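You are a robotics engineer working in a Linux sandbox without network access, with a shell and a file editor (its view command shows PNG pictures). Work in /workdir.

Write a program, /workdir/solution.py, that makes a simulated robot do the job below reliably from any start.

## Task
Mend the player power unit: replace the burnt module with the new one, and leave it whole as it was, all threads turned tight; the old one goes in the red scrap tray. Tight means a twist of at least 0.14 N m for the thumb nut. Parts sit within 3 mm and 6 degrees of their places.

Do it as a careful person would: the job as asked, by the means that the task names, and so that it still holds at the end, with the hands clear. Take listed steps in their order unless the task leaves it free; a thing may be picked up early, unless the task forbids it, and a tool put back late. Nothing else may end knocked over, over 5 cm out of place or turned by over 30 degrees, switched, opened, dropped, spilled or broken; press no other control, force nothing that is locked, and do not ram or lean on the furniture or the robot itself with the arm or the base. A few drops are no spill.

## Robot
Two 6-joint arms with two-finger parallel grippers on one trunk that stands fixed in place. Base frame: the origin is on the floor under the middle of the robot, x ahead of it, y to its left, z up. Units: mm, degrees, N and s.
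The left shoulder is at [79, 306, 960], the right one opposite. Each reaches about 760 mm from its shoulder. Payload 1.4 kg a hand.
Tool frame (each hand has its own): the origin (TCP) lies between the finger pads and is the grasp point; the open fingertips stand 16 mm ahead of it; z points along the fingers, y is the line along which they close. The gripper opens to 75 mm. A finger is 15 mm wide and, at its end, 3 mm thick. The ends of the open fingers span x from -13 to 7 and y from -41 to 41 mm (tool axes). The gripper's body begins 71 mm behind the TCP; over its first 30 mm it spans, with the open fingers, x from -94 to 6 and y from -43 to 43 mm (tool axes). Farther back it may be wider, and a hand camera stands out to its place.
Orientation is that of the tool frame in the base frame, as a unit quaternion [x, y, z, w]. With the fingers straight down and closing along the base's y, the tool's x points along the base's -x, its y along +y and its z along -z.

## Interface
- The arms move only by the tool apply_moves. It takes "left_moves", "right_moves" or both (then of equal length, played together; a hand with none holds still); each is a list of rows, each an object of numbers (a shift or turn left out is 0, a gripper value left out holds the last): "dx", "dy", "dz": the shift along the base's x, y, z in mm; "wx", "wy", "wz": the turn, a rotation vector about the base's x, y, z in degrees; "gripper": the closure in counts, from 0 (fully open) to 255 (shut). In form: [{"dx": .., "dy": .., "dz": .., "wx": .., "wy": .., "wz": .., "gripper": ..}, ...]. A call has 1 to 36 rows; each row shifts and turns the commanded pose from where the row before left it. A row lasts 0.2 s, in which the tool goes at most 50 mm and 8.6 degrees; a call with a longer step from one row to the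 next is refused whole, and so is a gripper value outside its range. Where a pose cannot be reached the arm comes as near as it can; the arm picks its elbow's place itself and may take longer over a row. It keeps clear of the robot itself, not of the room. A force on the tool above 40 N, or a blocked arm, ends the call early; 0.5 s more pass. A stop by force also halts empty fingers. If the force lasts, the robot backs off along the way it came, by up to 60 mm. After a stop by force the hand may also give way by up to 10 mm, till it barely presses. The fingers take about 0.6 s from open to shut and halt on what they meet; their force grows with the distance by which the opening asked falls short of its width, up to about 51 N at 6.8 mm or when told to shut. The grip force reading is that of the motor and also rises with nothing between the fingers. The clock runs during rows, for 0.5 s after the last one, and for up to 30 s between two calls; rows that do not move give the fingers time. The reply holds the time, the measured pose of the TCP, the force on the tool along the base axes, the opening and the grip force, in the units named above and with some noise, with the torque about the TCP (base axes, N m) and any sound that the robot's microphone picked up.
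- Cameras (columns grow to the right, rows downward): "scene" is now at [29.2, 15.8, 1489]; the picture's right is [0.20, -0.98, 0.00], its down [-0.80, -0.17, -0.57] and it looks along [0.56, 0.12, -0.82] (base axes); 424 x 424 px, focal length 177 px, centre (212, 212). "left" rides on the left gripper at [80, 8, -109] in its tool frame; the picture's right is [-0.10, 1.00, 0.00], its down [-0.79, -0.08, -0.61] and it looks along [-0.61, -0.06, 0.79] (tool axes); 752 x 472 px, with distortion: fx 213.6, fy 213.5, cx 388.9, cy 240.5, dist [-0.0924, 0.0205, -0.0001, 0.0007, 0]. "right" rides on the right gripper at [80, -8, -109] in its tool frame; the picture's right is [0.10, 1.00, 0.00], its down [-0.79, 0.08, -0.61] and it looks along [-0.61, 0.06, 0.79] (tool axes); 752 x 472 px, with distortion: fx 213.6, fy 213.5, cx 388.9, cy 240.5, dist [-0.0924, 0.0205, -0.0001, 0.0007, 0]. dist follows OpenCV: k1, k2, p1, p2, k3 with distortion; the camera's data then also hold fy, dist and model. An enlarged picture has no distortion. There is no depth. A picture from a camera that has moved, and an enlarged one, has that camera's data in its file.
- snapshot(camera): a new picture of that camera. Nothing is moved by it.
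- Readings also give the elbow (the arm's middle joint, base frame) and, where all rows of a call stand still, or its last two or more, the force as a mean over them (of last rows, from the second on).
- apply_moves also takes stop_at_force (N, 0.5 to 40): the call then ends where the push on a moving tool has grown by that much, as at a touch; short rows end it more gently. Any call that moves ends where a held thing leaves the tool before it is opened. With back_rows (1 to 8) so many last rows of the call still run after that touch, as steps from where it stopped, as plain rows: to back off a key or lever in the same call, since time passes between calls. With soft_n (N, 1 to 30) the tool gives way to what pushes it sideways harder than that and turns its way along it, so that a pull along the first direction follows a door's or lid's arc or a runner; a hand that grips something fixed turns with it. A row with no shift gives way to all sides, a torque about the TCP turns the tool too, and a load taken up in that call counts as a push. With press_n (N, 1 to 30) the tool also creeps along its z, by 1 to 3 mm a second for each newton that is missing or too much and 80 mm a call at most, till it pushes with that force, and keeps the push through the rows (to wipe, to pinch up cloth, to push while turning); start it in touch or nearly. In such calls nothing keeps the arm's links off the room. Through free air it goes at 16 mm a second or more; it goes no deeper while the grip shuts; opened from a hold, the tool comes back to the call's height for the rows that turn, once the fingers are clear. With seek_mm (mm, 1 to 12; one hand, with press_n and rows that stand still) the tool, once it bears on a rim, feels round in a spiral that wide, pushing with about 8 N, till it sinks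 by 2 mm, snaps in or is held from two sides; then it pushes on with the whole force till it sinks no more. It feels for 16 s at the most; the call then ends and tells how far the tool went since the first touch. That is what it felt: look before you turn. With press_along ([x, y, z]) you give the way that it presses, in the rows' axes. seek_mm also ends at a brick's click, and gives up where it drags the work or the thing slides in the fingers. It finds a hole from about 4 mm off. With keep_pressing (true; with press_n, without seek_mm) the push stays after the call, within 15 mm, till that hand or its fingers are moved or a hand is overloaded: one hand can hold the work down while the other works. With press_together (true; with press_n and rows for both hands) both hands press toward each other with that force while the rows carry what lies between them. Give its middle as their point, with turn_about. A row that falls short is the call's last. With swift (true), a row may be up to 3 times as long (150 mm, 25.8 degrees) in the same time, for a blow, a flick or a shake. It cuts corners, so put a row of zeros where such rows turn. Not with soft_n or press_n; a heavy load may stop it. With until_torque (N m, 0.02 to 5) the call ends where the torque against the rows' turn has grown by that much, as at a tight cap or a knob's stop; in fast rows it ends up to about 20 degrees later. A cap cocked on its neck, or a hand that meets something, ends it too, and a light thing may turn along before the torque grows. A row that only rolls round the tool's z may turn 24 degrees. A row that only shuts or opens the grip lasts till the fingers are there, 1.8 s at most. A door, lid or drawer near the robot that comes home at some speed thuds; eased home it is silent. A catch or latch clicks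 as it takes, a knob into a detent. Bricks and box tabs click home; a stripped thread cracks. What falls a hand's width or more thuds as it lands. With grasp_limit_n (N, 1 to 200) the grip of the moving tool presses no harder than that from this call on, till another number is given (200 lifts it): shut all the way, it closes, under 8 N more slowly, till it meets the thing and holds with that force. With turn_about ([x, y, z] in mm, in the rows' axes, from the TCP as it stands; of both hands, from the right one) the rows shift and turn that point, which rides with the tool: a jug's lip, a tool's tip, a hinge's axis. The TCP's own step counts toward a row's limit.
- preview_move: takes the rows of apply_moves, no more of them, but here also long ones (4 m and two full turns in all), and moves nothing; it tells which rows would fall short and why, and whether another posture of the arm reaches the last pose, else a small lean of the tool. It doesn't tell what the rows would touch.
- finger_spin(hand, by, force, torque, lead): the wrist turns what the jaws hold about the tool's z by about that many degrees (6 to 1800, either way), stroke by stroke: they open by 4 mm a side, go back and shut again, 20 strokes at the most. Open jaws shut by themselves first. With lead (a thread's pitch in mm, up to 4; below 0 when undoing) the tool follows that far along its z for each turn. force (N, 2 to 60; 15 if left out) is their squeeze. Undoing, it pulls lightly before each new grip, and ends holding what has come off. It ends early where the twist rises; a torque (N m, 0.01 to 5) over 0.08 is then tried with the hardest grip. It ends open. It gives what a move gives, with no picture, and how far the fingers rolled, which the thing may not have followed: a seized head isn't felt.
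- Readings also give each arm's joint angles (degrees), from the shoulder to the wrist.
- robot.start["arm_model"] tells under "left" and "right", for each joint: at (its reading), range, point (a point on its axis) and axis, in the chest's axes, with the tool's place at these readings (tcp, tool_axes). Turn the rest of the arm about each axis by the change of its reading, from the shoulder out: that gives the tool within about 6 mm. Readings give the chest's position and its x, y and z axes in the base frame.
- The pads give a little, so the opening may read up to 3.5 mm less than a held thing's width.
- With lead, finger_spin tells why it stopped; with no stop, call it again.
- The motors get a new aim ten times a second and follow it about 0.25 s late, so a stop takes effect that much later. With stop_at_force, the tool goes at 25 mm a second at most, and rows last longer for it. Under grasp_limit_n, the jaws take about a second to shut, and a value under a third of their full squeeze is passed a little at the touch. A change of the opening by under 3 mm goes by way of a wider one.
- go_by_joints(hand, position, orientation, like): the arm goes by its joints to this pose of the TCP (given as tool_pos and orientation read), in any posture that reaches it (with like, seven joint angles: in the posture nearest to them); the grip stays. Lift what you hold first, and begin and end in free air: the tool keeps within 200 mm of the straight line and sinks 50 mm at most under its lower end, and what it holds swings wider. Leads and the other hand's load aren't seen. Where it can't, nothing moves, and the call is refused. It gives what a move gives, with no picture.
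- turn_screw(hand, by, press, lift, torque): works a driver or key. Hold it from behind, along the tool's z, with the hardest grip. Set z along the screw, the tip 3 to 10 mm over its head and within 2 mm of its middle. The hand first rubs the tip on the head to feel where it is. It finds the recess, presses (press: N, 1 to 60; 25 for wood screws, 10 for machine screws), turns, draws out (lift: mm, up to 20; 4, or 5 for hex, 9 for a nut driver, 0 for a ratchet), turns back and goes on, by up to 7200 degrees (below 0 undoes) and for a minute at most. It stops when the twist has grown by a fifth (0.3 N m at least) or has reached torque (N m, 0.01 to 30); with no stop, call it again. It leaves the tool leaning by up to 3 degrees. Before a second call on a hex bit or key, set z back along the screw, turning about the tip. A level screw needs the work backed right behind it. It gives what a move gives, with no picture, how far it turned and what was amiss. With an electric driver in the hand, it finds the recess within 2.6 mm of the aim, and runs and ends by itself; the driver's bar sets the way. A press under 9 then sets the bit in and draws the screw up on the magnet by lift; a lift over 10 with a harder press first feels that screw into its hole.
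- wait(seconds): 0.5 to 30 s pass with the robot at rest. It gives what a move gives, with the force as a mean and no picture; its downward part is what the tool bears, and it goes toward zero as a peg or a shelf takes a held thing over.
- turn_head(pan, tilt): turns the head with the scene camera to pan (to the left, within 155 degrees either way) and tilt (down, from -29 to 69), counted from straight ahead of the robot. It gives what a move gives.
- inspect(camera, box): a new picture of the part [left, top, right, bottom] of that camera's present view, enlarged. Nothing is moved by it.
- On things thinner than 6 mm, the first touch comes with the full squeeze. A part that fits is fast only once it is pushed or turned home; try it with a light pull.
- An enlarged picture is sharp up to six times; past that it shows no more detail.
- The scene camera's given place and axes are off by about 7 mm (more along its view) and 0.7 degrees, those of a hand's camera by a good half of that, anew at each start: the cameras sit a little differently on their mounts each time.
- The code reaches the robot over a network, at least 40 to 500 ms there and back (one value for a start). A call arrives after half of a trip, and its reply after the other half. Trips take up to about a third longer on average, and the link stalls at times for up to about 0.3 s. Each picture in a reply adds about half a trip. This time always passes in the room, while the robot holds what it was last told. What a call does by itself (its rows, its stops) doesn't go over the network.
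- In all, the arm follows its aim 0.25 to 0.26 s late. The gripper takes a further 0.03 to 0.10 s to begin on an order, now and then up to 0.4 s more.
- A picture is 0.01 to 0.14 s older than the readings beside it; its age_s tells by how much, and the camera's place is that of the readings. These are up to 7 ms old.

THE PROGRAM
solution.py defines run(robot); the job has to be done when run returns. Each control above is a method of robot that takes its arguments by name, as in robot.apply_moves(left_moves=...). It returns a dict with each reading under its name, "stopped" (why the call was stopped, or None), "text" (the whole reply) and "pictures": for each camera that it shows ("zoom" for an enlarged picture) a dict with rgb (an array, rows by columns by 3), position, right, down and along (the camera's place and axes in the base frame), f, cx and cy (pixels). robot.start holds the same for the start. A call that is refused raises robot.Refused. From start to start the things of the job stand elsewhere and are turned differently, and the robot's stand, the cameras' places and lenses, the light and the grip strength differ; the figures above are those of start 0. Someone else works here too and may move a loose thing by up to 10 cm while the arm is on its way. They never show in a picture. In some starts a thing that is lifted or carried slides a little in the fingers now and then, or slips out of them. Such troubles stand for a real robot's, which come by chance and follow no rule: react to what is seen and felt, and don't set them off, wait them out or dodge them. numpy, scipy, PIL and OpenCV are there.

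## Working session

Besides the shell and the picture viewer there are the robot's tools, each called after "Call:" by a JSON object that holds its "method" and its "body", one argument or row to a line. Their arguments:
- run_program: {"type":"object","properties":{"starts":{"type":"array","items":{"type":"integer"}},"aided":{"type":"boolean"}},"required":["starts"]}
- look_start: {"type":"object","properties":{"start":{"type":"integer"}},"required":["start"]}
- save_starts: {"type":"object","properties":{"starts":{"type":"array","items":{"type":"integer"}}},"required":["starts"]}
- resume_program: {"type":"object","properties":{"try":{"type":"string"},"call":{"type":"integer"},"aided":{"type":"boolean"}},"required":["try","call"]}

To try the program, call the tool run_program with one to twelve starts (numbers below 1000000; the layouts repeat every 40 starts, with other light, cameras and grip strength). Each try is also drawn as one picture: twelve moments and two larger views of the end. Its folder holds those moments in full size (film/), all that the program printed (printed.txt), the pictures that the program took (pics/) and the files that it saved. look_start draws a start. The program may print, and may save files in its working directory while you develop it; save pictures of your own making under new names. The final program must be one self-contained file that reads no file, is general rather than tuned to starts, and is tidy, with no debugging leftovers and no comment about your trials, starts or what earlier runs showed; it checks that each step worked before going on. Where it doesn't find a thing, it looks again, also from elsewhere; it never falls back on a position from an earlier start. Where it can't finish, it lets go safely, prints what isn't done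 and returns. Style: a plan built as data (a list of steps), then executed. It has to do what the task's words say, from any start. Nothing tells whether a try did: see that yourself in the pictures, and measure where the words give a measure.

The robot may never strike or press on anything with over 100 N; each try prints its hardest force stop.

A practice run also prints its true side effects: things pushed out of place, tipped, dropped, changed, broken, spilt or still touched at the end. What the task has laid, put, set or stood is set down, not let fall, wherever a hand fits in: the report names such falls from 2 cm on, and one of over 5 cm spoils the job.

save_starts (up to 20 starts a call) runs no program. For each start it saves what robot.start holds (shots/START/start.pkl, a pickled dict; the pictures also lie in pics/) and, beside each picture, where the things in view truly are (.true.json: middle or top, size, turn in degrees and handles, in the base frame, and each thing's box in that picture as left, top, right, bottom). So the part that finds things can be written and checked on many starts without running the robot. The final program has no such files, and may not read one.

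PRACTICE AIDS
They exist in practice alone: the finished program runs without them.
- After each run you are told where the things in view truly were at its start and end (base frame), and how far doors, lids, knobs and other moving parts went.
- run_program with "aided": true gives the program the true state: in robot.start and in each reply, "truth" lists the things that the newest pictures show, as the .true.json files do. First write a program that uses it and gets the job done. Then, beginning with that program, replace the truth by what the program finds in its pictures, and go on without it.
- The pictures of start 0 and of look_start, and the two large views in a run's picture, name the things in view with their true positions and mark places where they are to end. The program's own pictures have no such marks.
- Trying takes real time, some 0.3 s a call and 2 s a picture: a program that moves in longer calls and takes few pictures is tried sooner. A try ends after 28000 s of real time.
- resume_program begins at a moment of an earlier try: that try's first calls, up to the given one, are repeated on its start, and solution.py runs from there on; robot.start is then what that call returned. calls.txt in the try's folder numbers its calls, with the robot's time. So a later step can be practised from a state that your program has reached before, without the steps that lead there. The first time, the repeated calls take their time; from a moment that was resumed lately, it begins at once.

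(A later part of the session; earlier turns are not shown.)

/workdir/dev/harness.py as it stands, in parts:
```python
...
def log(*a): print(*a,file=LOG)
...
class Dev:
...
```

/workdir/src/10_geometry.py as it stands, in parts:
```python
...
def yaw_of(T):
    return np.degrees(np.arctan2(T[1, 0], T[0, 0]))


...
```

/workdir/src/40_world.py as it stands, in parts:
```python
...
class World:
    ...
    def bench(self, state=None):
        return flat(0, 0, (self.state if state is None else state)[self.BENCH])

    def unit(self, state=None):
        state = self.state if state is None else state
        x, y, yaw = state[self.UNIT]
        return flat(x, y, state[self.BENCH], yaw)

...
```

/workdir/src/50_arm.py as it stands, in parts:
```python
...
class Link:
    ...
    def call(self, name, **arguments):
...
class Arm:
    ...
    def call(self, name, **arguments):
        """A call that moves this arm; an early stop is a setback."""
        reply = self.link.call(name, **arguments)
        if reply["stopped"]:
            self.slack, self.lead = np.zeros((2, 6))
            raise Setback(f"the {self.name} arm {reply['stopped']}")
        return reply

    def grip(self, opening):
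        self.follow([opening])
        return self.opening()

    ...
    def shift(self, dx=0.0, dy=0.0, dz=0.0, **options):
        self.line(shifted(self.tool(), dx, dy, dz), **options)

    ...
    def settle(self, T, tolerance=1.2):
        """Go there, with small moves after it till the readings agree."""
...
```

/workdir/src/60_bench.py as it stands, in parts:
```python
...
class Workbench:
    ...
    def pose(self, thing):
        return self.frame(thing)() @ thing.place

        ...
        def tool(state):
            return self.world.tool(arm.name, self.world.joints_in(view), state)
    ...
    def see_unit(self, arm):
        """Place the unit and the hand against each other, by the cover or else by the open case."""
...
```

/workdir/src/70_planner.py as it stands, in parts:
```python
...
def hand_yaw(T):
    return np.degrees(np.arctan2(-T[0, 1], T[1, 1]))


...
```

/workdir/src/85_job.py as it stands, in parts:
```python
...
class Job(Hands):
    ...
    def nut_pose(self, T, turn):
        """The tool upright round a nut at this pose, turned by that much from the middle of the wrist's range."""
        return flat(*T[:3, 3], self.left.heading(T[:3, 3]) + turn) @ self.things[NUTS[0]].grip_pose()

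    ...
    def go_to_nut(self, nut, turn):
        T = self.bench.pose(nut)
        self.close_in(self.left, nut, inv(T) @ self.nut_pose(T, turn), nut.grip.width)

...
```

View /workdir/v.png

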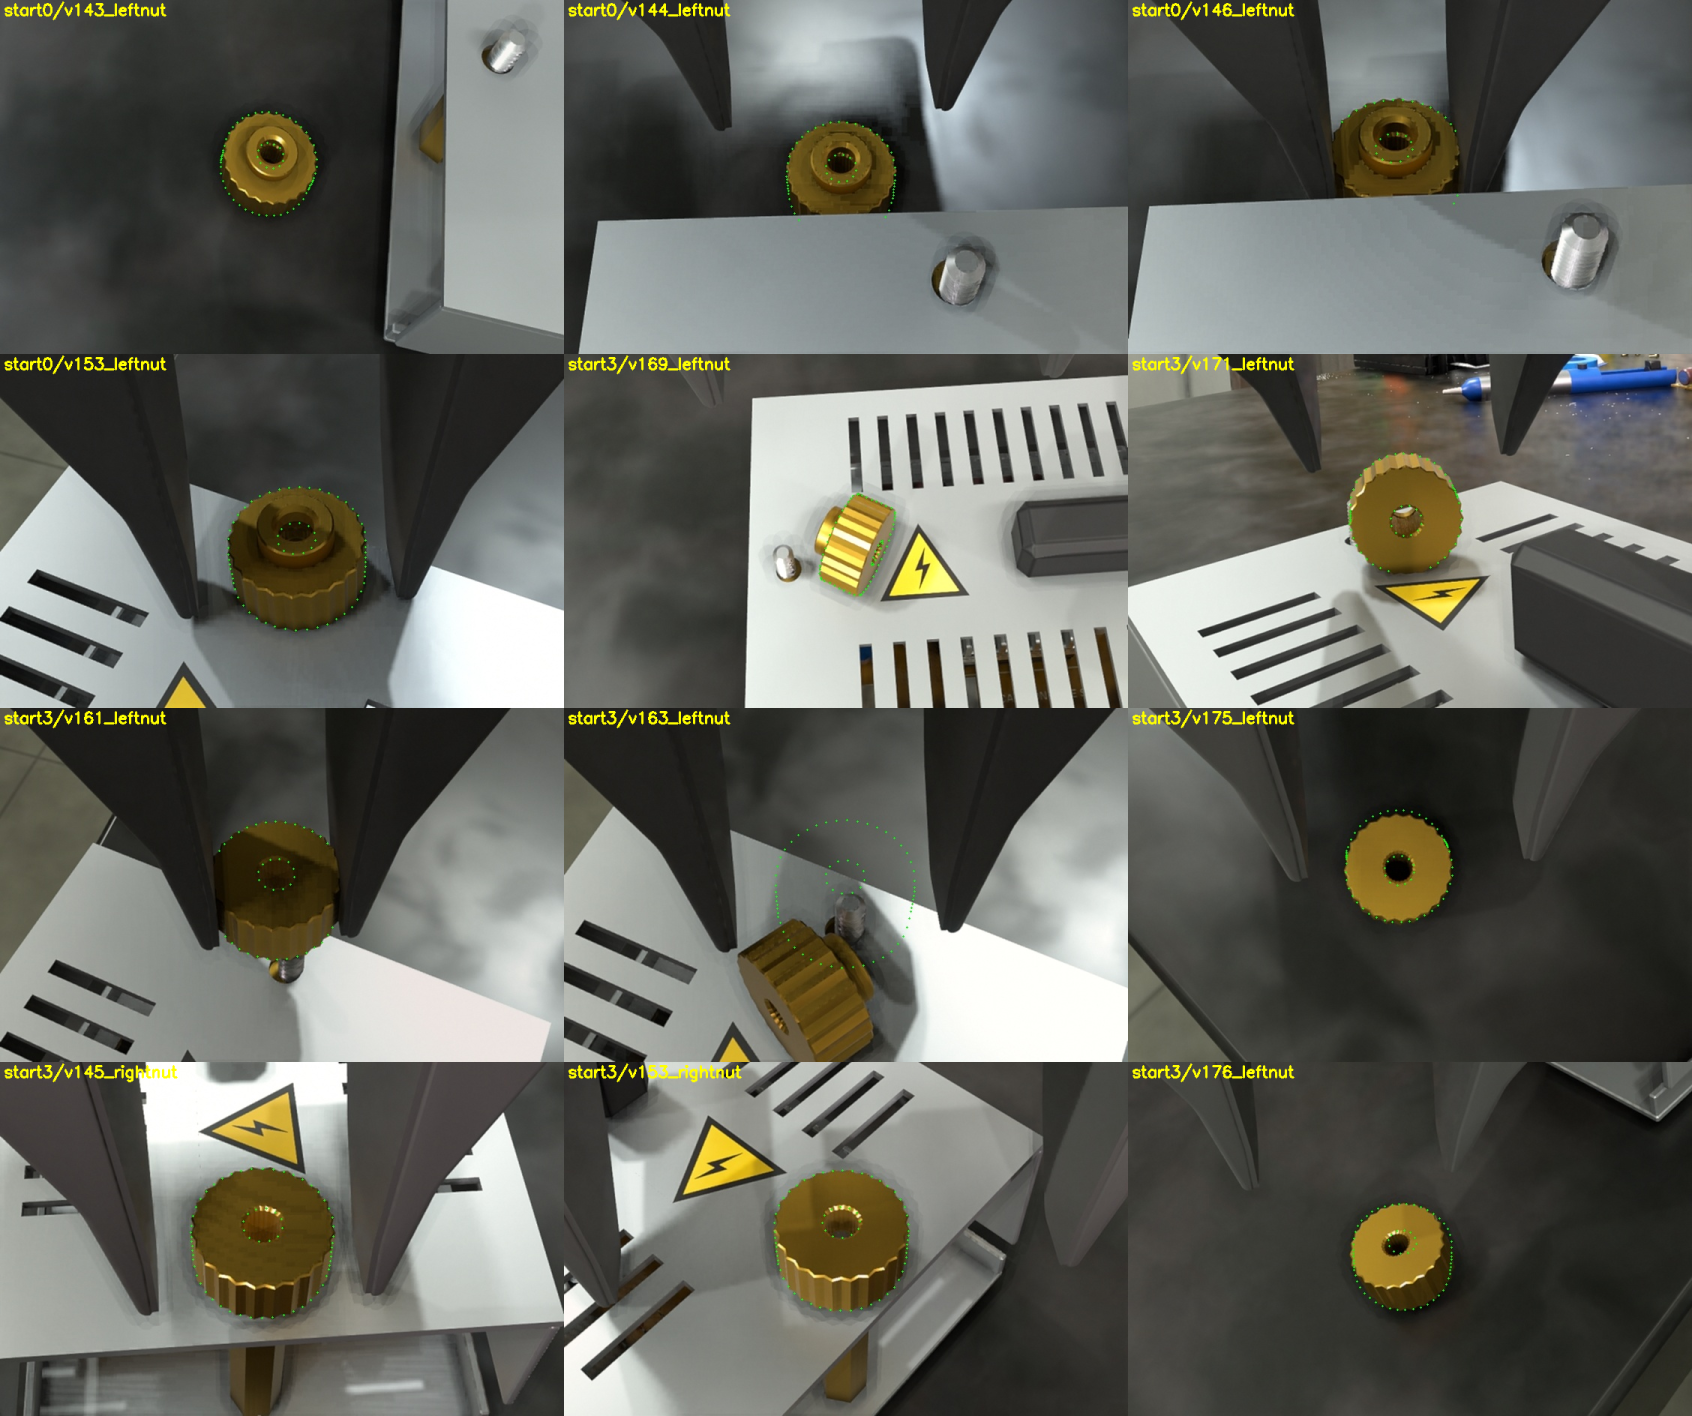

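```bash
cd /workdir; sed -n '/===== 11/,/===== 12/p' runs/032_start2/log.txt | cut -c1-200 | head -90
```

```text
===== 11 ('fit', 'cover') 842.2 #444
850.0 #445 l travel<close_in U [-332.6  -16.    83.3] F [-1.1, -0.4, 0.7] op 58.3   
850.0 #446 v148_cover l sc 0.12 n 550 d [-7.3  7.6  3.5] [0.3 0.1 6.5] 2.6s
!!!!! fit cover: the cover does not show where it lay
854.6 #447 l withdraw<recover U [-330.7  -15.5  115.1] F [0.6, 0.9, -0.3] op 58.3   
856.8 #448 l travel<look_from_above U [-332.3  -11.3  101.5] F [0.8, 0.8, -0.2] op 49.9   
856.8 #449 v149_find_cover l (array([425., 469., 775.]), 'yaw -77 tilt 0') 8.4s
867.9 #450 l travel<look_from_above U [-260.9  -37.5   97.6] F [0.3, -0.7, 0.6] op 49.9   
867.9 #452 v150_find_cover l (array([426., 467., 775.]), 'yaw -78 tilt 0') 9.7s
867.9 #453 v151_cover l sc 0.99 n 574 d [-0.4 -0.9  1.5] [-0.2  1.   0. ] 2.1s
      off cover on_seat [-257.1   -37.75  -15.78] tilt 0.9 [([-256.0, -33.0, 27.0], 0)]
883.5 #454 l travel<close_in U [-254.8  -35.7   81.1] F [0.0, -0.1, 0.4] op 58.1   
883.5 #455 v152_cover l sc 0.99 n 574 d [ 0.5  0.6 -0.4] [ 0.  -0.   0.1] 1.6s
887.0 #456 l settle<close_in U [-257.   -37.3   56.4] F [-0.2, -1.0, 0.0] op 58.1   
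887.0 #457 v153_cover l sc 0.99 n 524 d [-2.1 -0.6  0.1] [-0.  -0.   0.3] 1.3s
890.1 #458 l settle<close_in U [-258.2  -38.6   46.3] F [0.0, 1.4, 0.7] op 58.1   
891.9 #459 l grip<shut_on U [-258.   -39.7   45.4] F [-0.3, 0.2, 0.3] op 43.5   
893.1 #460 l shift<pick U [-257.6  -41.1   68.2] F [0.6, 0.7, -0.9] op 33.8   
!!!!! fit cover: the cover has slipped out of the fingers
894.1 #461 l withdraw<recover U [-258.3  -39.9   69.3] F [-0.2, -0.4, 0.2] op 36.4  stopped in row 1 (left hand): the held thing left the tool; the commanded pose is now the measured one 
!!!!! fit cover: the left arm stopped in row 1 (left hand): the held thing left the tool; the commanded pose is now the measured one
895.7 #462 l withdraw<recover U [-257.4  -41.5  101.6] F [0.3, -0.7, 0.4] op 36.4   
897.9 #463 l travel<look_from_above U [-259.3  -41.1  101.2] F [1.3, 0.6, 0.7] op 49.7   
897.9 #464 v154_find_cover l (array([419., 468., 775.]), 'yaw 103 tilt 0') 8.5s
897.9 #465 v155_find_cover l (array([419., 467., 775.]), 'yaw 103 tilt 0') 12.5s
897.9 #466 v156_cover l sc 1.00 n 586 d [0.1 0.4 0.4] [ 0.2 -0.9 -0.1] 1.5s
      off cover on_seat [-256.92  -44.13  -15.88] tilt 0.9 [([-255.0, -39.0, 27.0], 0)]
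924.1 #467 l travel<close_in U [-256.1  -44.    78.9] F [1.3, 0.4, 0.2] op 57.3   
924.1 #468 v157_cover l sc 0.99 n 566 d [-1.6 -1.1 -0.2] [-0.   0.  -0.1] 1.7s
927.7 #469 l settle<close_in U [-255.4  -43.6   57.1] F [-0.3, -0.3, 0.3] op 57.3   
927.7 #470 v158_cover l sc 0.99 n 522 d [-0.5  0.1  0.1] [ 0.   0.1 -0. ] 1.3s
930.8 #471 l settle<close_in U [-255.3  -43.    45.2] F [-0.2, -1.1, -0.2] op 57.3   
932.1 #472 l grip<shut_on U [-255.3  -42.4   45. ] F [-2.0, -1.4, 0.4] op 43.4   
933.3 #473 l shift<pick U [-252.2  -47.5   62.5] F [0.2, -1.5, -1.7] op 43.4   
933.3 #474 v159_cover l sc 0.99 n 510 d [0.2 1.2 0.2] [0.4 0.1 0.1] 0.6s
933.3 #475 v160_cover l sc 0.99 n 510 d [-0.  -0.1  0.1] [ 0. -0.  0.] 0.5s
940.3 #476 l travel<offer U [ -3.4   2.2 127.2] F [1.0, 0.7, -0.4] op 43.4   
940.3 #477 v161_case l sc 0.92 n 119 d [-0.7  1.   0.1] [0.1 0.3 0.1] 1.3s
940.3 #478 v162_cover l sc 0.99 n 506 d [-0.1 -0.2  0.8] [-0.1  0.   0. ] 0.5s
945.0 #479 l settle<offer U [ 0.4  0.1 80.5] F [0.3, 0.1, -1.7] op 43.4   
945.0 #480 v163_cover l sc 1.00 n 512 d [ 0.3  0.2 -1.3] [ 0.2  0.  -0.1] 0.5s
947.5 #481 l settle<offer U [ 0.1  0.4 74.4] F [-0.4, -0.3, -0.8] op 43.4   
948.8 #482 l sink<mate U [ 0.3  0.6 70.4] F [-0.8, -0.3, -1.0] op 43.4   
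949.8 #483 l sink<mate U [ 0.   0.3 65.7] F [0.2, -0.3, -2.1] op 43.4   
950.9 #484 l sink<mate U [ 0.1 -0.1 61.8] F [0.7, 0.8, -1.5] op 43.4   
951.9 #485 l sink<mate U [ 0.4  0.5 60.7] F [2.0, 0.0, 2.4] op 43.4   
953.1 #486 l sink<mate U [-0.3  0.6 60.3] F [-1.6, -0.4, 3.8] op 43.4   
954.6 #487 l sink<mate U [ 0.2  0.7 60.1] F [-0.9, -0.2, 6.7] op 43.4   
      off cover mate [-0.12  0.03 -2.16] tilt 0.3 [([0.0, 0.0, 43.0], 0)]
      off cover mate [-0.12  0.03 -2.16] tilt 0.3 [([0.0, 0.0, 43.0], 0)]
956.0 #488 l push<fit U [-0.2  0.3 60.5] F [0.4, -0.2, 1.8] op 43.4 lead -7.1  
957.3 #489 l grip<let_go U [-0.1 -0.6 58.7] F [0.0, 0.1, -0.3] op 57.7 lead -7.5  
958.9 #490 l shift<let_go U [ 0.4  3.7 97.7] F [1.0, -1.1, -0.4] op 57.7   
958.9 #491 v164_cover l sc 0.99 n 582 d [-0.4 -0.4  1.5] [ 0.4 -0.1  0. ] 0.7s
      off cover on_seat [-0.21 -0.14 -0.67] tilt 0.3 [([0.0, 0.0, 43.0], 0)]
958.9 #492 v165_cover l sc 1.00 n 583 d [-0.1 -0.1 -0.8] [-0.3 -0.1  0.1] 0.2s
===== 12 ('screw_on', 'right nut') 958.9 #492
```

```bash
cd /workdir; grep -B14 -A12 '!!!!!' runs/032_start7/log.txt | cut -c1-200; grep -h "off .* mate\|off .*on_seat\|press_home \[" runs/032_start*/log.txt | cut -c1-110 | uniq | sort -s -k2,4
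```

```text
534.0 #286 v081_find_tray r (array([ 482., -132.,  757.]), 'yaw 89 tilt 0') 0.6s
534.0 #287 v082_tray r sc 0.87 n 106 d [-0.8  0.9  1.7] [-0.9  1.9  0.1] 1.5s
541.1 #288 r travel<set_down U [174.1   6.1  29.6] F [0.4, 1.9, 0.3] op 18.8   
541.1 #289 v083_burntmodule r sc 0.97 n 68 d [-1.   0.1 -1.3] [-0.1  0.3  0.2] 0.1s
542.8 #290 r set_down<lay_down U [175.4   8.5  13.7] F [-0.9, -0.1, 0.3] op 18.8   
543.9 #291 r sink<set_down U [175.5   8.    9.6] F [-0.2, 1.1, 4.2] op 18.8   
545.2 #292 r sink<set_down U [175.5   8.1   9.1] F [-0.7, -0.7, 4.6] op 18.8   
546.5 #293 r push<set_down U [175.5   8.1   9.7] F [-0.3, 0.5, 1.9] op 18.8 lead -2.0  
547.4 #294 r grip<let_go U [175.6   8.3   9.6] F [1.0, 0.0, 0.3] op 33.9 lead -2.6  
548.9 #295 r shift<let_go U [177.2   7.6  42. ] F [0.2, -0.1, -0.2] op 33.9   
548.9 #296 v084_burntmodule r sc 0.92 n 109 d [0.3 0.9 0.1] [0.1 0.7 0.4] 1.1s
555.2 #297 r travel<stand_back U [ 583.4 -198.   229.9] F [0.3, 0.0, 0.8] op 33.9   
560.0 #298 l travel<close_in U [175.   10.7  50.2] F [-0.2, 0.8, 0.1] op 33.6   
560.0 #299 v085_burntmodule l sc 0.00 n 109 d [-0.  0.  0.] [ 0.  0. -0.] 1.9s
!!!!! scrap burnt module: the burnt module does not show where it lay
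563.5 #300 l withdraw<recover U [174.7  10.7  82.2] F [2.7, -1.6, -0.6] op 33.6   
566.4 #301 l travel<look_from_above U [174.4  11.   99. ] F [2.0, -0.6, -0.2] op 49.5   
566.4 #302 v086_find_burntmodule l (array([420., -42., 755.]), 'yaw 36 tilt 0') 6.0s
574.3 #303 l travel<look_from_above U [255.6 -14.   98.2] F [2.4, -2.0, 0.4] op 49.5   
574.3 #305 v087_find_burntmodule l (array([419., -43., 755.]), 'yaw 40 tilt 0') 5.9s
574.3 #306 v088_burntmodule l sc 1.00 n 108 d [0.1 1.8 3.5] [-0.3 -0.3 -0.1] 1.5s
      off burnt module on_seat [274.88 -11.38 -13.69] tilt 0.4 [([253.0, -18.0, 7.0], 0)]
574.3 #307 v089_tray l sc 0.87 n 84 d [-13.5  -6.4  -7. ] [ 1.1 -1.2  0. ] 1.9s
587.5 #308 l travel<close_in U [256.2 -18.1  46.5] F [-1.3, 1.1, 0.3] op 33.7   
587.5 #309 v090_burntmodule l sc 0.96 n 109 d [ 0.9  0.5 -1.3] [ 0.  -0.6  0. ] 0.9s
589.8 #310 l settle<close_in U [253.4 -17.3  25.3] F [-1.1, 1.3, 0.6] op 33.7   
589.8 #311 v091_burntmodule l sc 0.83 n 109 d [ 1.2  0.5 -0.4] [-0.4  0.3 -0.1] 0.8s
--
924.2 #537 v172_rightnut l sc 0.97 n 38 d [ 0.2  0.  -0.1] [ 0.8 -0.7  0. ] 0.1s
926.6 #538 l settle<offer U [80.5  0.1 73.4] F [1.7, 0.3, -0.7] op 20.4   
927.7 #539 l sink<mate U [80.4 -0.8 69.8] F [-2.8, -0.2, 0.6] op 20.4   
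928.8 #540 l sink<mate U [81.2 -0.7 69.6] F [-1.3, 0.2, 2.9] op 20.4   
      off right nut mate [ 0.34 -1.01  6.63] tilt 0.2 [([79.0, -1.0, 68.0], 1)]
      off right nut rub_in [ 0.34 -1.01  6.63] tilt 0.2 [([79.0, -1.0, 68.0], 1)]
930.1 #541 l push<rub_in U [81.2 -1.1 69.6] F [-0.1, -0.1, 1.9] op 20.4 lead -6.0  
935.9 #542 l rub_in<mate U [80.6 -1.2 69.7] F [1.0, -1.9, 0.8] op 20.4 lead -6.0  
      off right nut mate [-0.26 -1.48  6.75] tilt 0.2 [([79.0, -1.0, 68.0], 1)]
937.2 #543 l push<screw_on U [81.  -1.2 70.1] F [0.7, -0.4, -0.4] op 20.4 lead -1.5  
938.3 #544 l grip<screw_on U [80.5 -1.  70. ] F [0.1, -0.3, -0.7] op 31.5 lead -1.9  
938.3 #545 v173_cover l sc 0.85 n 227 d [-1.4 -0.  -0.2] [-0.1  0.   0.2] 0.5s
938.3 #546 v174_rightnut l sc 0.02 n 66 d [ 0.1 -0.  -0.2] [-0.  0. -0.] 0.2s
938.3 #547 v175_rightnut l sc 0.09 n 66 d [-0.8  0.5  6.7] [-0.2 -0.6  0.1] 0.7s
!!!!! screw_on right nut: the right nut does not show on its stud
942.2 #548 l push<withdraw U [82.2 -1.  70.2] F [0.6, -0.2, 0.8] op 31.5   
943.6 #549 l withdraw<recover U [ 82.    0.7 106.8] F [1.9, -1.3, 0.3] op 31.5   
946.6 #550 l travel<look_from_above U [79.2 -1.4 98.5] F [-1.0, 1.3, 0.4] op 50.4   
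946.6 #551 v176_find_rightnut l (array([449.,  74., 754.]), 'yaw 121 tilt 0') 1.7s
946.6 #552 v177_find_rightnut l (array([449.,  74., 754.]), 'yaw 56 tilt 0') 1.9s
946.6 #553 v178_rightnut l sc 0.91 n 66 d [0.3 1.  1.8] [-0.4  0.4 -0.5] 1.3s
      off right nut on_seat [ 58.17   0.37 -51.55] tilt 0.4 [([135.0, 2.0, 7.0], 0)]
955.0 #554 l travel<close_in U [136.4  -0.1  43.3] F [0.6, 0.0, 0.5] op 35.7   
955.0 #555 v179_rightnut l sc 0.95 n 66 d [-1.3  0.3 -0.1] [ 0.1  0.4 -0.4] 0.6s
957.2 #556 l settle<close_in U [136.    1.7  21.2] F [1.1, -0.4, 0.2] op 35.7   
957.2 #557 v180_rightnut l sc 0.95 n 66 d [ 0.7  0.4 -0.3] [-0.3 -0.1  0.3] 0.5s
959.4 #558 l settle<close_in U [136.   -3.1   5.9] F [1.6, -1.2, 0.0] op 35.7   
      off burnt module on_seat [355.15  51.78 -10.72] tilt 0.6 [([332.0, 52.0, 11.0], 0)]
      off burnt module on_seat [274.88 -11.38 -13.69] tilt 0.4 [([253.0, -18.0, 7.0], 0)]
      off clamp mate [ 0.04 -0.1   0.2 ] tilt 0.3 [([-20.0, -6.0, 39.0], 1)]
      off clamp mate [-0.3   0.1  -0.14] tilt 0.3 [([-20.0, -6.0, 39.0], 1)]
      off clamp mate [-0.48  0.21 -0.12] tilt 0.2 [([-20.0, -6.0, 39.0], 0)]
      off clamp mate [-0.5  -0.12 -0.33] tilt 0.4 [([-21.0, -6.0, 39.0], 0)]
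      off clamp on_seat [-0.09 -0.19  0.43] tilt 0.4 [([-20.0, -6.0, 39.0], 0)]
      off clamp on_seat [-0.55  0.03  0.66] tilt 0.7 [([-20.0, -6.0, 39.0], 0)]
      off clamp on_seat [-0.64  0.07  0.46] tilt 0.6 [([-20.0, -6.0, 39.0], 0)]
      off clamp on_seat [-0.73 -0.15  0.87] tilt 0.6 [([-21.0, -6.0, 39.0], 0)]
      off clamp press_home [ 0.25 -0.29  0.3 ] tilt 0.3 [([-20.0, -6.0, 39.0], 1)]
      off clamp press_home [-0.06  0.1   1.68] tilt 0.4 [([-20.0, -6.0, 39.0], 0)]
      off clamp press_home [-0.74 -0.08  0.78] tilt 0.5 [([-21.0, -6.0, 39.0], 0)]
      off clamp press_home [0.19 0.14 0.26] tilt 0.3 [([-20.0, -6.0, 39.0], 1)]
      off cover mate [-0.12  0.03 -2.16] tilt 0.3 [([0.0, 0.0, 43.0], 0)]
      off cover mate [-0.28  0.39 -1.13] tilt 0.3 [([-1.0, 1.0, 43.0], 0), ([161.0, 387.0, 15.0], 0)]
      off cover mate [-0.57 -0.25  0.82] tilt 0.2 [([-1.0, -1.0, 43.0], 0)]
      off cover mate [-0.66 -0.19 -0.23] tilt 0.2 [([1.0, 1.0, 43.0], 0), ([154.0, 397.0, 15.0], 0)]
      off cover on_seat [-0.09  0.24 -0.08] tilt 0.1 [([-1.0, -0.0, 43.0], 0), ([161.0, 387.0, 15.0], 0)]
      off cover on_seat [-0.21 -0.14 -0.67] tilt 0.3 [([0.0, 0.0, 43.0], 0)]
      off cover on_seat [-0.33 -0.49  1.39] tilt 0.1 [([-1.0, -1.0, 43.0], 0)]
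      off cover on_seat [-0.53 -0.26  0.85] tilt 0.1 [([1.0, 1.0, 43.0], 0), ([154.0, 397.0, 15.0], 0)]
      off cover on_seat [-256.92  -44.13  -15.88] tilt 0.9 [([-255.0, -39.0, 27.0], 0)]
      off cover on_seat [-257.1   -37.75  -15.78] tilt 0.9 [([-256.0, -33.0, 27.0], 0)]
      off heat sink mate [ 0.42  1.03 -0.08] tilt 0.2 [([-20.0, -6.0, 31.0], 1)]
      off heat sink mate [-0.35  0.54 -1.04] tilt 0.1 [([-20.0, -6.0, 31.0], 1)]
      off heat sink mate [-0.22 -0.43 -0.41] tilt 0.5 [([-21.0, -6.0, 31.0], 0)]
      off heat sink mate [0.28 0.62 1.97] tilt 0.6 [([-21.0, -5.0, 33.0], 0)]
      off heat sink mate [-0.23 -0.87  0.5 ] tilt 0.2 [([-21.0, -6.0, 31.0], 1)]
      off heat sink on_seat [ 0.33  0.45 -0.12] tilt 0.4 [([-20.0, -6.0, 31.0], 0)]
      off heat sink on_seat [-127.11   71.36  -24.97] tilt 0.4 [([-142.0, 66.0, 6.0], 0)]
      off heat sink on_seat [-0.04  0.31 -0.19] tilt 0.0 [([-20.0, -6.0, 31.0], 0)]
      off heat sink on_seat [-0.26 -0.07 -0.24] tilt 0.3 [([-21.0, -6.0, 31.0], 0)]
      off heat sink on_seat [-0.08 -0.36  0.24] tilt 0.4 [([-21.0, -6.0, 31.0], 0)]
      off left nut mate [ 0.33 -0.02 -3.72] tilt 0.2 [([78.0, 0.0, 59.0], 0)]
      off left nut mate [0.94 0.12 8.03] tilt 0.1 [([78.0, 0.0, 59.0], 0)]
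      off left nut mate [-2.26 -1.18  4.28] tilt 0.3 [([78.0, 0.0, 59.0], 0)]
      off left nut mate [0.44 0.09 7.15] tilt 0.1 [([77.0, 0.0, 59.0], 0)]
      off left nut mate [-0.86 -1.47  6.95] tilt 0.3 [([77.0, 0.0, 59.0], 0)]
      off left nut mate [-0.14  0.23  4.07] tilt 0.3 [([78.0, -2.0, 60.0], 1)]
      off left nut mate [-0.61 -0.33  3.26] tilt 0.3 [([78.0, 1.0, 59.0], 0)]
      off left nut on_seat [-41.28 -15.36 -53.02] tilt 0.2 [([78.0, 0.0, 59.0], 0)]
      off left nut on_seat [ 7.78  2.84 10.99] tilt 90.0 [([77.0, 0.0, 59.0], 0)]
      off left nut on_seat [-77.06 -35.49 -51.56] tilt 0.3 [([77.0, 0.0, 59.0], 0)]
      off new module mate [0.41 0.78 3.8 ] tilt 0.2 [([-19.0, -6.0, 25.0], 1)]
      off new module mate [-0.67  0.27  1.39] tilt 0.3 [([-20.0, -6.0, 22.0], 1)]
      off new module mate [0.22 0.27 0.72] tilt 0.1 [([-19.0, -5.0, 22.0], 1)]
      off new module mate [-1.84  0.17 -0.01] tilt 0.2 [([-20.0, -6.0, 21.0], 1)]
      off new module mate [-0.55  0.35 -0.4 ] tilt 0.1 [([-21.0, -6.0, 21.0], 0)]
      off new module on_seat [402.84  69.04 -13.87] tilt 0.9 [([382.0, 63.0, 7.0], 0)]
      off new module on_seat [-0.16 -0.16 -0.08] tilt 1.2 [([-20.0, -6.0, 21.0], 0)]
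      off new module on_seat [370.01  89.45 -13.5 ] tilt 0.3 [([350.0, 83.0, 7.0], 0)]
      off new module on_seat [-1.13  0.28  1.95] tilt 0.3 [([-19.0, -5.0, 22.0], 0)]
      off new module on_seat [180.7  148.7  -13.54] tilt 0.8 [([158.0, 149.0, 7.0], 0)]
      off new module on_seat [-1.28 -0.03  0.35] tilt 0.4 [([-20.0, -6.0, 21.0], 0)]
      off new module on_seat [105.49 149.78 -13.74] tilt 0.6 [([89.0, 145.0, 7.0], 0)]
      off new module on_seat [-1.15  0.07  0.17] tilt 0.3 [([-21.0, -6.0, 21.0], 0)]
      off new module press_home [-0.83  0.59  1.26] tilt 0.7 [([-20.0, -6.0, 22.0], 1)]
      off new module press_home [-0.59  0.38  1.92] tilt 0.4 [([-19.0, -5.0, 23.0], 1)]
      off new module press_home [-1.22  0.36  0.98] tilt 0.2 [([-20.0, -6.0, 21.0], 1)]
      off new module press_home [-1.22  0.34  0.21] tilt 0.1 [([-21.0, -6.0, 21.0], 0)]
      off right nut mate [0.67 0.28 4.09] tilt 0.2 [([78.0, 0.0, 64.0], 0)]
      off right nut mate [ 0.03 -0.24  8.3 ] tilt 0.3 [([80.0, -1.0, 68.0], 1)]
      off right nut mate [-1.97 -1.09  4.96] tilt 0.2 [([79.0, -0.0, 64.0], 0)]
      off right nut mate [-0.62  0.13  6.19] tilt 0.4 [([79.0, -0.0, 67.0], 3)]
      off right nut mate [-1.33 -0.26  4.2 ] tilt 0.1 [([78.0, -0.0, 64.0], 1)]
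      off right nut mate [ 0.34 -1.01  6.63] tilt 0.2 [([79.0, -1.0, 68.0], 1)]
      off right nut mate [-0.26 -1.48  6.75] tilt 0.2 [([79.0, -1.0, 68.0], 1)]
      off right nut mate [0.58 0.71 2.64] tilt 0.2 [([77.0, 0.0, 64.0], 0)]
      off right nut on_seat [ 58.17   0.37 -51.55] tilt 0.4 [([135.0, 2.0, 7.0], 0)]
```

```bash
cd /workdir; grep -h -B12 -A12 "press_home \[-0.59  0.38  1.92" runs/032_start*/log.txt | cut -c1-170; cat > solution.py <<'E'
import sys; sys.path.insert(0,'/workdir/dev')
from harness import *
def run(robot):
    d=Dev(robot,'/workdir/runs/032_start3/state14.pkl'); j=d.job; L=j.left
    def probe(step,n):
        y0=hand_yaw(L.tool()); c=0
        for i in range(n):
            r=robot.apply_moves(left_moves=[{'wz':step},{},{}]); c+=step; j.link.readings=r
            y=hand_yaw(L.tool())-y0; log('cmd %.1f got %.2f spring %.3f Nm'%(c,y,(c-y)*0.1745),r['left_ft_torque'],[l for l in r['text'].split('\n') if 'heard' in l])
    try:
        for name,steps in (('left nut',[(0.4,14),(3,3)]),('right nut',[(-0.4,14),(0.4,26),(3,3)])):
            t=j.things[name]; j.go_to_nut(t,0); L.grip(0); log('=====',name)
            for s,n in steps: probe(s,n); log('--')
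            L.grip(32); j.bench.see_unit(L); log(j.world.unit()[:2,3],yaw_of(j.world.unit())); L.shift(dz=32)
        t=j.things['left nut']; j.go_to_nut(t,0)
        for k in range(2):
            r=j.link.call('finger_spin',hand='left',by=360,lead=0.8,torque=0.2,force=20); log(r['text'])
        L.settle(j.nut_pose(j.bench.pose(t),0),1); L.grip(0); probe(-0.4,12)
    except Exception: log(traceback.format_exc())
E
grep -n "===== 14" runs/032_start3/log.txt
```

```text
737.1 #367 l settle<offer U [-19.9  -5.9  29.4] F [0.6, 0.1, -0.4] op 18.7   
738.2 #368 l settle<offer U [-19.   -6.   29.3] F [-1.1, 0.4, 0.2] op 18.7   
739.4 #369 l sink<mate U [-20.4  -5.6  25.7] F [-0.9, 0.2, -0.2] op 18.7   
740.6 #370 l sink<mate U [-18.6  -5.2  24.8] F [0.0, -0.2, 2.8] op 18.7   
      off new module mate [0.22 0.27 0.72] tilt 0.1 [([-19.0, -5.0, 22.0], 1)]
      off new module mate [0.22 0.27 0.72] tilt 0.1 [([-19.0, -5.0, 22.0], 1)]
742.1 #371 l push<press_home U [-18.9  -5.7  24.9] F [-0.2, 0.7, 2.9] op 18.7 lead -6.6  
743.5 #372 l push<press_home U [-19.5  -5.7  24.2] F [0.4, 1.0, 5.0] op 18.7 lead -13.0  
745.1 #373 l push<press_home U [-19.   -5.9  23.7] F [-0.2, 0.3, 9.0] op 18.7 lead -19.2  
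746.7 #374 l push<press_home U [-19.5  -6.4  23.2] F [-1.4, 0.2, 10.8] op 18.7 lead -25.3  
748.1 #375 l push<press_home U [-19.8  -5.9  22.9] F [0.3, -0.6, 12.6] op 18.7 lead -31.2  
749.6 #376 l push<press_home U [-19.3  -5.   26. ] F [-0.9, 0.8, -0.3] op 18.7 lead 4.5  
      off new module press_home [-0.59  0.38  1.92] tilt 0.4 [([-19.0, -5.0, 23.0], 1)]
751.0 #377 l push<fit U [-19.4  -4.8  26.1] F [0.7, -0.3, 1.1] op 18.7 lead -1.1  
752.3 #378 l grip<let_go U [-19.7  -5.   26. ] F [-0.3, -1.1, -0.5] op 34.1 lead -1.2  
753.9 #379 l shift<let_go U [-19.2  -4.8  61.2] F [1.2, 0.3, -0.8] op 34.1   
753.9 #380 v123_case l sc 0.92 n 348 d [0.7 0.2 0.2] [ 0.  -0.1 -0.1] 0.2s
753.9 #381 v124_newmodule l sc 0.99 n 95 d [-0.5 -0.3 -0.1] [ 0.5 -0.5 -0.7] 0.3s
      off new module on_seat [-1.13  0.28  1.95] tilt 0.3 [([-19.0, -5.0, 22.0], 0)]
753.9 #382 v125_case l sc 0.92 n 351 d [ 0.1 -0.   0. ] [ 0. -0. -0.] 0.1s
===== 9 ('fit', 'heat sink') 753.9 #382
762.0 #383 l travel<close_in U [-149.1   65.6   43.7] F [0.0, -0.4, 0.2] op 39.0   
762.0 #384 v126_heatsink l sc 1.00 n 209 d [-2.1 -0.6 -0.6] [ 0.6 -0.2  0.1] 2.3s
766.1 #385 l settle<close_in U [-146.2   65.4   22.5] F [0.5, -0.3, 0.7] op 39.0   
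766.1 #386 v127_heatsink l sc 1.00 n 209 d [-1.9 -1.8  0. ] [ 0.4 -0.1 -0.2] 2.1s
642:===== 14 ('put_back',) 1201.9 #585
```

Call:
{"method": "resume_program", "body": {
  "try": "runs/032_start3",
  "call": 585,
  "aided": true
}}

```text
start 3: the program ran to its end; ended at 1212 s after 92 calls; force stops 1, the hardest at 40 N; side effects: pu cover is still touched; picture: runs/033_start3/film.png
truly, at the start (base frame, mm): power unit case middle [471.0, 64.0, 780.0], turned -81.0 degrees; heat sink middle [462.0, 83.0, 781.0], turned -81.0 degrees; vented cover middle [471.0, 64.0, 793.0], turned -81.0 degrees; new module middle [590.0, 48.0, 757.0], turned -103.0 degrees; thumb nut middle [459.0, 141.0, 809.0], turned -81.0 degrees; thumb nut middle [483.0, -13.0, 809.0], turned -81.0 degrees; red scrap tray top [490.0, -125.0, 754.0], turned -90.0 degrees; scrap tray middle [490.0, -125.0, 760.0], turned -90.0 degrees; power unit leaflet middle [520.0, -417.0, 883.0], turned -89.0 degrees; parts pad middle [615.0, -105.0, 754.0], turned -90.0 degrees
truly, at the end (base frame, mm): power unit case middle [445.0, 220.0, 780.0], turned -89.0 degrees; heat sink middle [439.0, 239.0, 781.0], turned -88.0 degrees; vented cover middle [445.0, 220.0, 793.0], turned -89.0 degrees; new module middle [439.0, 240.0, 771.0], turned -88.0 degrees; heat sink clamp middle [439.0, 240.0, 789.0], turned -89.0 degrees; thumb nut middle [440.0, 288.0, 812.0], turned -3.0 degrees; thumb nut middle [447.0, 142.0, 809.0], turned -104.0 degrees; burnt module middle [478.0, -117.0, 761.0], turned -64.0 degrees; red scrap tray top [491.0, -126.0, 754.0], turned -90.0 degrees; power unit leaflet middle [523.0, -415.0, 883.0], turned -90.0 degrees; player front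 panel middle [822.0, 122.0, 789.0], turned -5.0 degrees; scrap tray middle [491.0, -126.0, 760.0], turned -90.0 degrees; desoldering pump middle [820.0, 528.0, 759.0], turned -34.0 degrees; parts pad middle [615.0, -105.0, 754.0], turned -90.0 degrees; large cross screwdriver middle [774.0, 76.0, 795.0], turned -178.0 degrees
truly, parts that move: narrow ribbon cable turns from -12 (shut) to 80 (open) degrees: 2 at the start, 2 to 2 on the way, 2 at the end; top grey drawer unit drawer slides from 0 (shut) to 455 (open) mm: 0 at the start, 0 to 0 on the way, 0 at the end; wide ribbon cable turns from -12 (shut) to 80 (open) degrees: -0 at the start, -0 to -0 on the way, -0 at the end
```

```bash
cd /workdir; cut -c1-200 runs/033_start3/log.txt | head -60; sed -n '575,590p' runs/033_start3/calls.txt; sed -n '575,586p' runs/032_start3/calls.txt; diff <(head -585 runs/033_start3/calls.txt) <(head -585 runs/032_start3/calls.txt) | head
```

```text
1082.4 #586 l travel<close_in U [-78.    0.1  92.5] F [0.3, -0.2, 0.3] op 35.8   
1082.4 #587 v001_cover l sc 1.00 n 548 d [ 2.3  1.4 -0.2] [-0.1  0.   0.2] 0.3s
1084.5 #588 l settle<close_in U [-78.3  -0.3  72.3] F [1.0, -0.1, 0.5] op 35.8   
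1084.5 #589 v002_cover l sc 1.00 n 533 d [ 0.7 -0.2  0.1] [-0.1  0.1  0.1] 0.1s
1086.4 #590 l settle<close_in U [-75.2   2.1  66.4] F [-0.1, 0.3, 0.2] op 35.8   
1087.4 #591 l settle<close_in U [-76.7   0.3  59.4] F [0.4, -0.4, 0.0] op 35.8   
1088.3 #592 l settle<close_in U [-77.8  -1.   58.7] F [-1.1, -0.2, 0.3] op 35.8   
1089.3 #593 l settle<close_in U [-78.1  -0.   58.9] F [0.3, -0.7, -0.1] op 35.8   
1095.1 #594 l grip U [-74.    0.2  59.1] F [-0.9, -0.7, -0.8] op 17.3   
===== left nut
cmd 0.4 got -0.12 spring 0.090 Nm [0.09, 0.03, 0.01] []
cmd 0.8 got 0.11 spring 0.120 Nm [0.1, 0.07, -0.03] []
cmd 1.2 got 0.46 spring 0.130 Nm [0.05, 0.06, 0.0] []
cmd 1.6 got 0.80 spring 0.140 Nm [0.08, 0.08, -0.01] []
cmd 2.0 got 0.80 spring 0.209 Nm [0.07, 0.05, 0.01] []
cmd 2.4 got 1.26 spring 0.199 Nm [0.07, 0.08, 0.0] []
cmd 2.8 got 1.49 spring 0.229 Nm [0.07, 0.03, 0.05] []
cmd 3.2 got 2.06 spring 0.199 Nm [0.06, 0.07, -0.02] []
cmd 3.6 got 2.29 spring 0.229 Nm [0.05, 0.07, -0.03] []
cmd 4.0 got 2.86 spring 0.198 Nm [0.06, 0.08, -0.02] []
cmd 4.4 got 3.21 spring 0.208 Nm [0.08, 0.05, 0.01] []
cmd 4.8 got 3.78 spring 0.178 Nm [0.07, 0.08, 0.01] []
cmd 5.2 got 4.01 spring 0.208 Nm [0.07, 0.06, -0.01] []
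cmd 5.6 got 4.58 spring 0.178 Nm [0.02, 0.1, 0.01] []
--
cmd 3.0 got 2.75 spring 0.043 Nm [0.05, 0.04, -0.04] []
cmd 6.0 got 5.74 spring 0.045 Nm [0.02, 0.07, 0.0] []
cmd 9.0 got 8.96 spring 0.008 Nm [0.05, 0.05, 0.02] []
--
1119.5 #595 l grip U [-74.9   1.8  58.7] F [0.1, 0.5, 0.1] op 32.6   
1119.5 #596 v003_cover l sc 0.99 n 534 d [-3.   0.1  0.1] [-0.1  0.1  0.5] 0.1s
[450.2  213.11] -96.82172654056184
1121.7 #597 l shift U [-73.9  -0.4  87.4] F [-1.5, -0.3, -0.1] op 32.6   
1125.6 #598 l travel<close_in U [76.5  0.4 96.1] F [1.1, -0.3, 0.2] op 35.3   
1125.6 #599 v004_cover l sc 0.99 n 560 d [0.9 1.7 0.4] [ 0.1 -0.2 -0.1] 1.0s
1128.6 #600 l settle<close_in U [77.  -0.9 72.7] F [-2.4, 0.9, 0.4] op 35.3   
1128.6 #601 v005_cover l sc 0.99 n 549 d [ 0.6 -0.4  0.3] [-0.1 -0.1 -0.1] 0.2s
1130.6 #602 l settle<close_in U [79.1  1.4 63.2] F [0.0, -0.8, 0.7] op 35.3   
1131.6 #603 l settle<close_in U [77.1 -1.  59.8] F [0.0, -0.9, -0.3] op 35.3   
1132.6 #604 l settle<close_in U [78.5 -1.  60.4] F [2.2, 0.4, -0.1] op 35.3   
1133.7 #605 l grip U [77.7 -0.7 60.3] F [0.3, -0.6, -0.5] op 20.7   
===== right nut
cmd -0.4 got 0.00 spring -0.070 Nm [0.03, 0.02, 0.07] []
cmd -0.8 got -0.11 spring -0.120 Nm [0.0, 0.0, 0.06] []
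cmd -1.2 got -0.11 spring -0.190 Nm [0.02, -0.02, 0.04] []
cmd -1.6 got -0.45 spring -0.201 Nm [0.18, -0.1, 0.09] []
cmd -2.0 got -0.70 spring -0.227 Nm [0.05, -0.04, 0.14] []
cmd -2.4 got -0.92 spring -0.258 Nm [0.17, 0.0, 0.14] []
cmd -2.8 got -1.14 spring -0.289 Nm [0.13, -0.02, 0.13] []
cmd -3.2 got -1.62 spring -0.276 Nm [0.08, -0.04, 0.11] []
cmd -3.6 got -1.87 spring -0.303 Nm [0.2, -0.11, 0.14] []
cmd -4.0 got -2.23 spring -0.310 Nm [0.03, -0.16, 0.25] []
cmd -4.4 got -2.56 spring -0.321 Nm [0.17, -0.16, 0.13] []
cmd -4.8 got -3.03 spring -0.308 Nm [0.24, -0.17, 0.18] []
cmd -5.2 got -3.28 spring -0.335 Nm [0.12, -0.11, 0.1] []
cmd -5.6 got -3.75 spring -0.322 Nm [0.09, -0.05, 0.21] []
--
cmd 0.4 got -0.11 spring 0.089 Nm [0.01, -0.01, 0.07] []
cmd 0.8 got -0.11 spring 0.159 Nm [0.0, 0.04, 0.09] []
cmd 1.2 got -0.11 spring 0.229 Nm [-0.04, -0.06, 0.06] []
575 1065.8 s inspect
576 1067.3 s apply_moves
577 1068.5 s apply_moves
578 1068.8 s inspect
579 1069.6 s inspect
580 1071.0 s apply_moves
581 1071.9 s apply_moves
582 1075.1 s finger_spin
583 1075.2 s inspect
584 1076.3 s inspect
585 1077.7 s apply_moves
586 1082.4 s apply_moves
587 1082.7 s inspect
588 1084.5 s apply_moves
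589 1084.8 s inspect
590 1086.4 s apply_moves
575 1134.2 s inspect
576 1135.8 s apply_moves
577 1141.0 s apply_moves
578 1141.2 s inspect
579 1142.0 s inspect
580 1147.4 s apply_moves
581 1148.4 s apply_moves
582 1198.8 s finger_spin
583 1199.1 s inspect
584 1200.1 s inspect
585 1201.9 s apply_moves
586 1205.7 s apply_moves
4,585c4,585
< 4 8.1 s snapshot
< 5 8.5 s inspect
< 6 8.9 s inspect
< 7 9.3 s inspect
< 8 18.9 s apply_moves
< 9 19.0 s inspect
< 10 19.8 s inspect
< 11 27.9 s apply_moves
< 12 28.0 s inspect
```

```bash
cd /workdir; cut -c1-260 runs/033_start3/log.txt | sed -n '60,140p'
```

```text
cmd 1.2 got -0.11 spring 0.229 Nm [-0.04, -0.06, 0.06] []
cmd 1.6 got -0.11 spring 0.299 Nm [-0.03, 0.0, 0.04] []
cmd 2.0 got 0.00 spring 0.349 Nm [0.01, 0.0, 0.01] []
cmd 2.4 got 0.00 spring 0.419 Nm [-0.01, 0.01, -0.03] []
cmd 2.8 got 0.25 spring 0.445 Nm [-0.15, 0.08, -0.05] []
cmd 3.2 got 0.25 spring 0.515 Nm [-0.05, 0.09, -0.04] []
cmd 3.6 got 0.47 spring 0.546 Nm [-0.17, 0.15, -0.07] []
cmd 4.0 got 0.72 spring 0.572 Nm [-0.18, 0.17, -0.09] []
cmd 4.4 got 1.06 spring 0.583 Nm [-0.14, 0.12, -0.08] []
cmd 4.8 got 1.31 spring 0.610 Nm [-0.21, 0.11, -0.09] []
cmd 5.2 got 1.78 spring 0.597 Nm [-0.12, 0.1, -0.11] []
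cmd 5.6 got 2.00 spring 0.628 Nm [-0.13, 0.2, -0.09] []
cmd 6.0 got 2.95 spring 0.533 Nm [-0.22, 0.13, -0.05] []
cmd 6.4 got 3.17 spring 0.563 Nm [-0.23, 0.19, -0.09] []
cmd 6.8 got 3.31 spring 0.609 Nm [-0.21, 0.14, -0.07] []
cmd 7.2 got 3.78 spring 0.597 Nm [-0.29, 0.2, -0.06] []
cmd 7.6 got 3.89 spring 0.647 Nm [-0.17, 0.19, -0.06] []
cmd 8.0 got 4.81 spring 0.556 Nm [-0.03, 0.04, -0.07] []
cmd 8.4 got 5.17 spring 0.563 Nm [-0.21, 0.12, -0.08] []
cmd 8.8 got 5.53 spring 0.570 Nm [-0.05, 0.07, -0.08] []
cmd 9.2 got 6.09 spring 0.542 Nm [-0.22, 0.11, -0.07] []
cmd 9.6 got 6.23 spring 0.588 Nm [-0.25, 0.15, -0.05] []
cmd 10.0 got 6.81 spring 0.556 Nm [-0.24, 0.12, -0.09] []
cmd 10.4 got 7.04 spring 0.587 Nm [-0.29, 0.14, -0.04] []
--
cmd 3.0 got 2.90 spring 0.017 Nm [-0.22, 0.14, -0.08] []
cmd 6.0 got 6.03 spring -0.005 Nm [-0.34, 0.07, -0.06] []
cmd 9.0 got 9.26 spring -0.045 Nm [-0.32, 0.07, -0.08] []
--
1193.7 #606 l grip U [77.7 -1.  60.2] F [0.2, 0.1, 0.2] op 32.0   
1193.7 #607 v006_cover l sc 0.19 n 515 d [ 1.5 -0.2 -0.3] [-0.   0.  -0.1] 0.6s
1193.7 #608 v007_cover l sc 0.99 n 540 d [ -1.1 -10.2   0.3] [-0. -0.  7.] 3.0s
[440.79 215.04] -89.62358981973739
1199.8 #609 l shift U [79.4 -0.9 89.6] F [-0.7, 0.4, -0.4] op 32.0   
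1203.8 #610 l travel<close_in U [-76.9   0.3  95.7] F [0.0, -0.1, 1.5] op 35.6   
1203.8 #611 v008_cover l sc 1.00 n 548 d [-2.3 -0.5 -1.4] [-0.3  0.1  0.2] 1.0s
1207.0 #612 l settle<close_in U [-77.6   0.2  77.4] F [-0.8, 0.4, 3.2] op 35.6   
1208.0 #613 l settle<close_in U [-77.4   0.2  77.1] F [0.4, -0.7, 5.7] op 35.6   
1208.9 #614 l settle<close_in U [-77.1   0.   76.9] F [-0.6, -0.4, 5.8] op 35.6   
1209.9 #615 l settle<close_in U [-77.1   0.4  76.7] F [-1.1, -0.1, 7.3] op 35.6   
1209.9 #616 v009_cover l sc 1.00 n 523 d [-1.   0.  -0.7] [-0.1  0.1  0. ] 0.1s
1212.3 #617 l settle<close_in U [-76.9   1.1  58. ] F [1.2, 0.4, 1.1] op 35.6  stopped in row 2 (left hand): the force on the tool passed its limit at 40 N (the readings are from after the stop); the commanded pose is now the measured one 
Traceback (most recent call last):
  File "solution.py", line 15, in run
    t=j.things['left nut']; j.go_to_nut(t,0)
                            ~~~~~~~~~~~^^^^^
  File "/workdir/src/85_job.py", line 98, in go_to_nut
    self.close_in(self.left, nut, inv(T) @ self.nut_pose(T, turn), nut.grip.width)
    ~~~~~~~~~~~~~^^^^^^^^^^^^^^^^^^^^^^^^^^^^^^^^^^^^^^^^^^^^^^^^^^^^^^^^^^^^^^^^^
  File "/workdir/src/80_hands.py", line 98, in close_in
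    arm.settle(aim(height), 2 if height > 10 else 1.2)
    ~~~~~~~~~~^^^^^^^^^^^^^^^^^^^^^^^^^^^^^^^^^^^^^^^^
  File "/workdir/src/50_arm.py", line 134, in settle
    self.line(T, rows=2)
    ~~~~~~~~~^^^^^^^^^^^
  File "/workdir/src/50_arm.py", line 123, in line
    self.follow([blend(start, T, (i + 1) / count) for i in range(count)], **options)
    ~~~~~~~~~~~^^^^^^^^^^^^^^^^^^^^^^^^^^^^^^^^^^^^^^^^^^^^^^^^^^^^^^^^^^^^^^^^^^^^^
  File "/workdir/src/50_arm.py", line 101, in follow
    self.call("apply_moves", **{self.name + "_moves": rows[first:first + 36]}, **options)
    ~~~~~~~~~^^^^^^^^^^^^^^^^^^^^^^^^^^^^^^^^^^^^^^^^^^^^^^^^^^^^^^^^^^^^^^^^^^^^^^^^^^^^
  File "/workdir/src/50_arm.py", line 112, in call
    raise Setback(f"the {self.name} arm {reply['stopped']}")
core.Setback: the left arm stopped in row 2 (left hand): the force on the tool passed its limit at 40 N (the readings are from after the stop); the commanded pose is now the measured one
```

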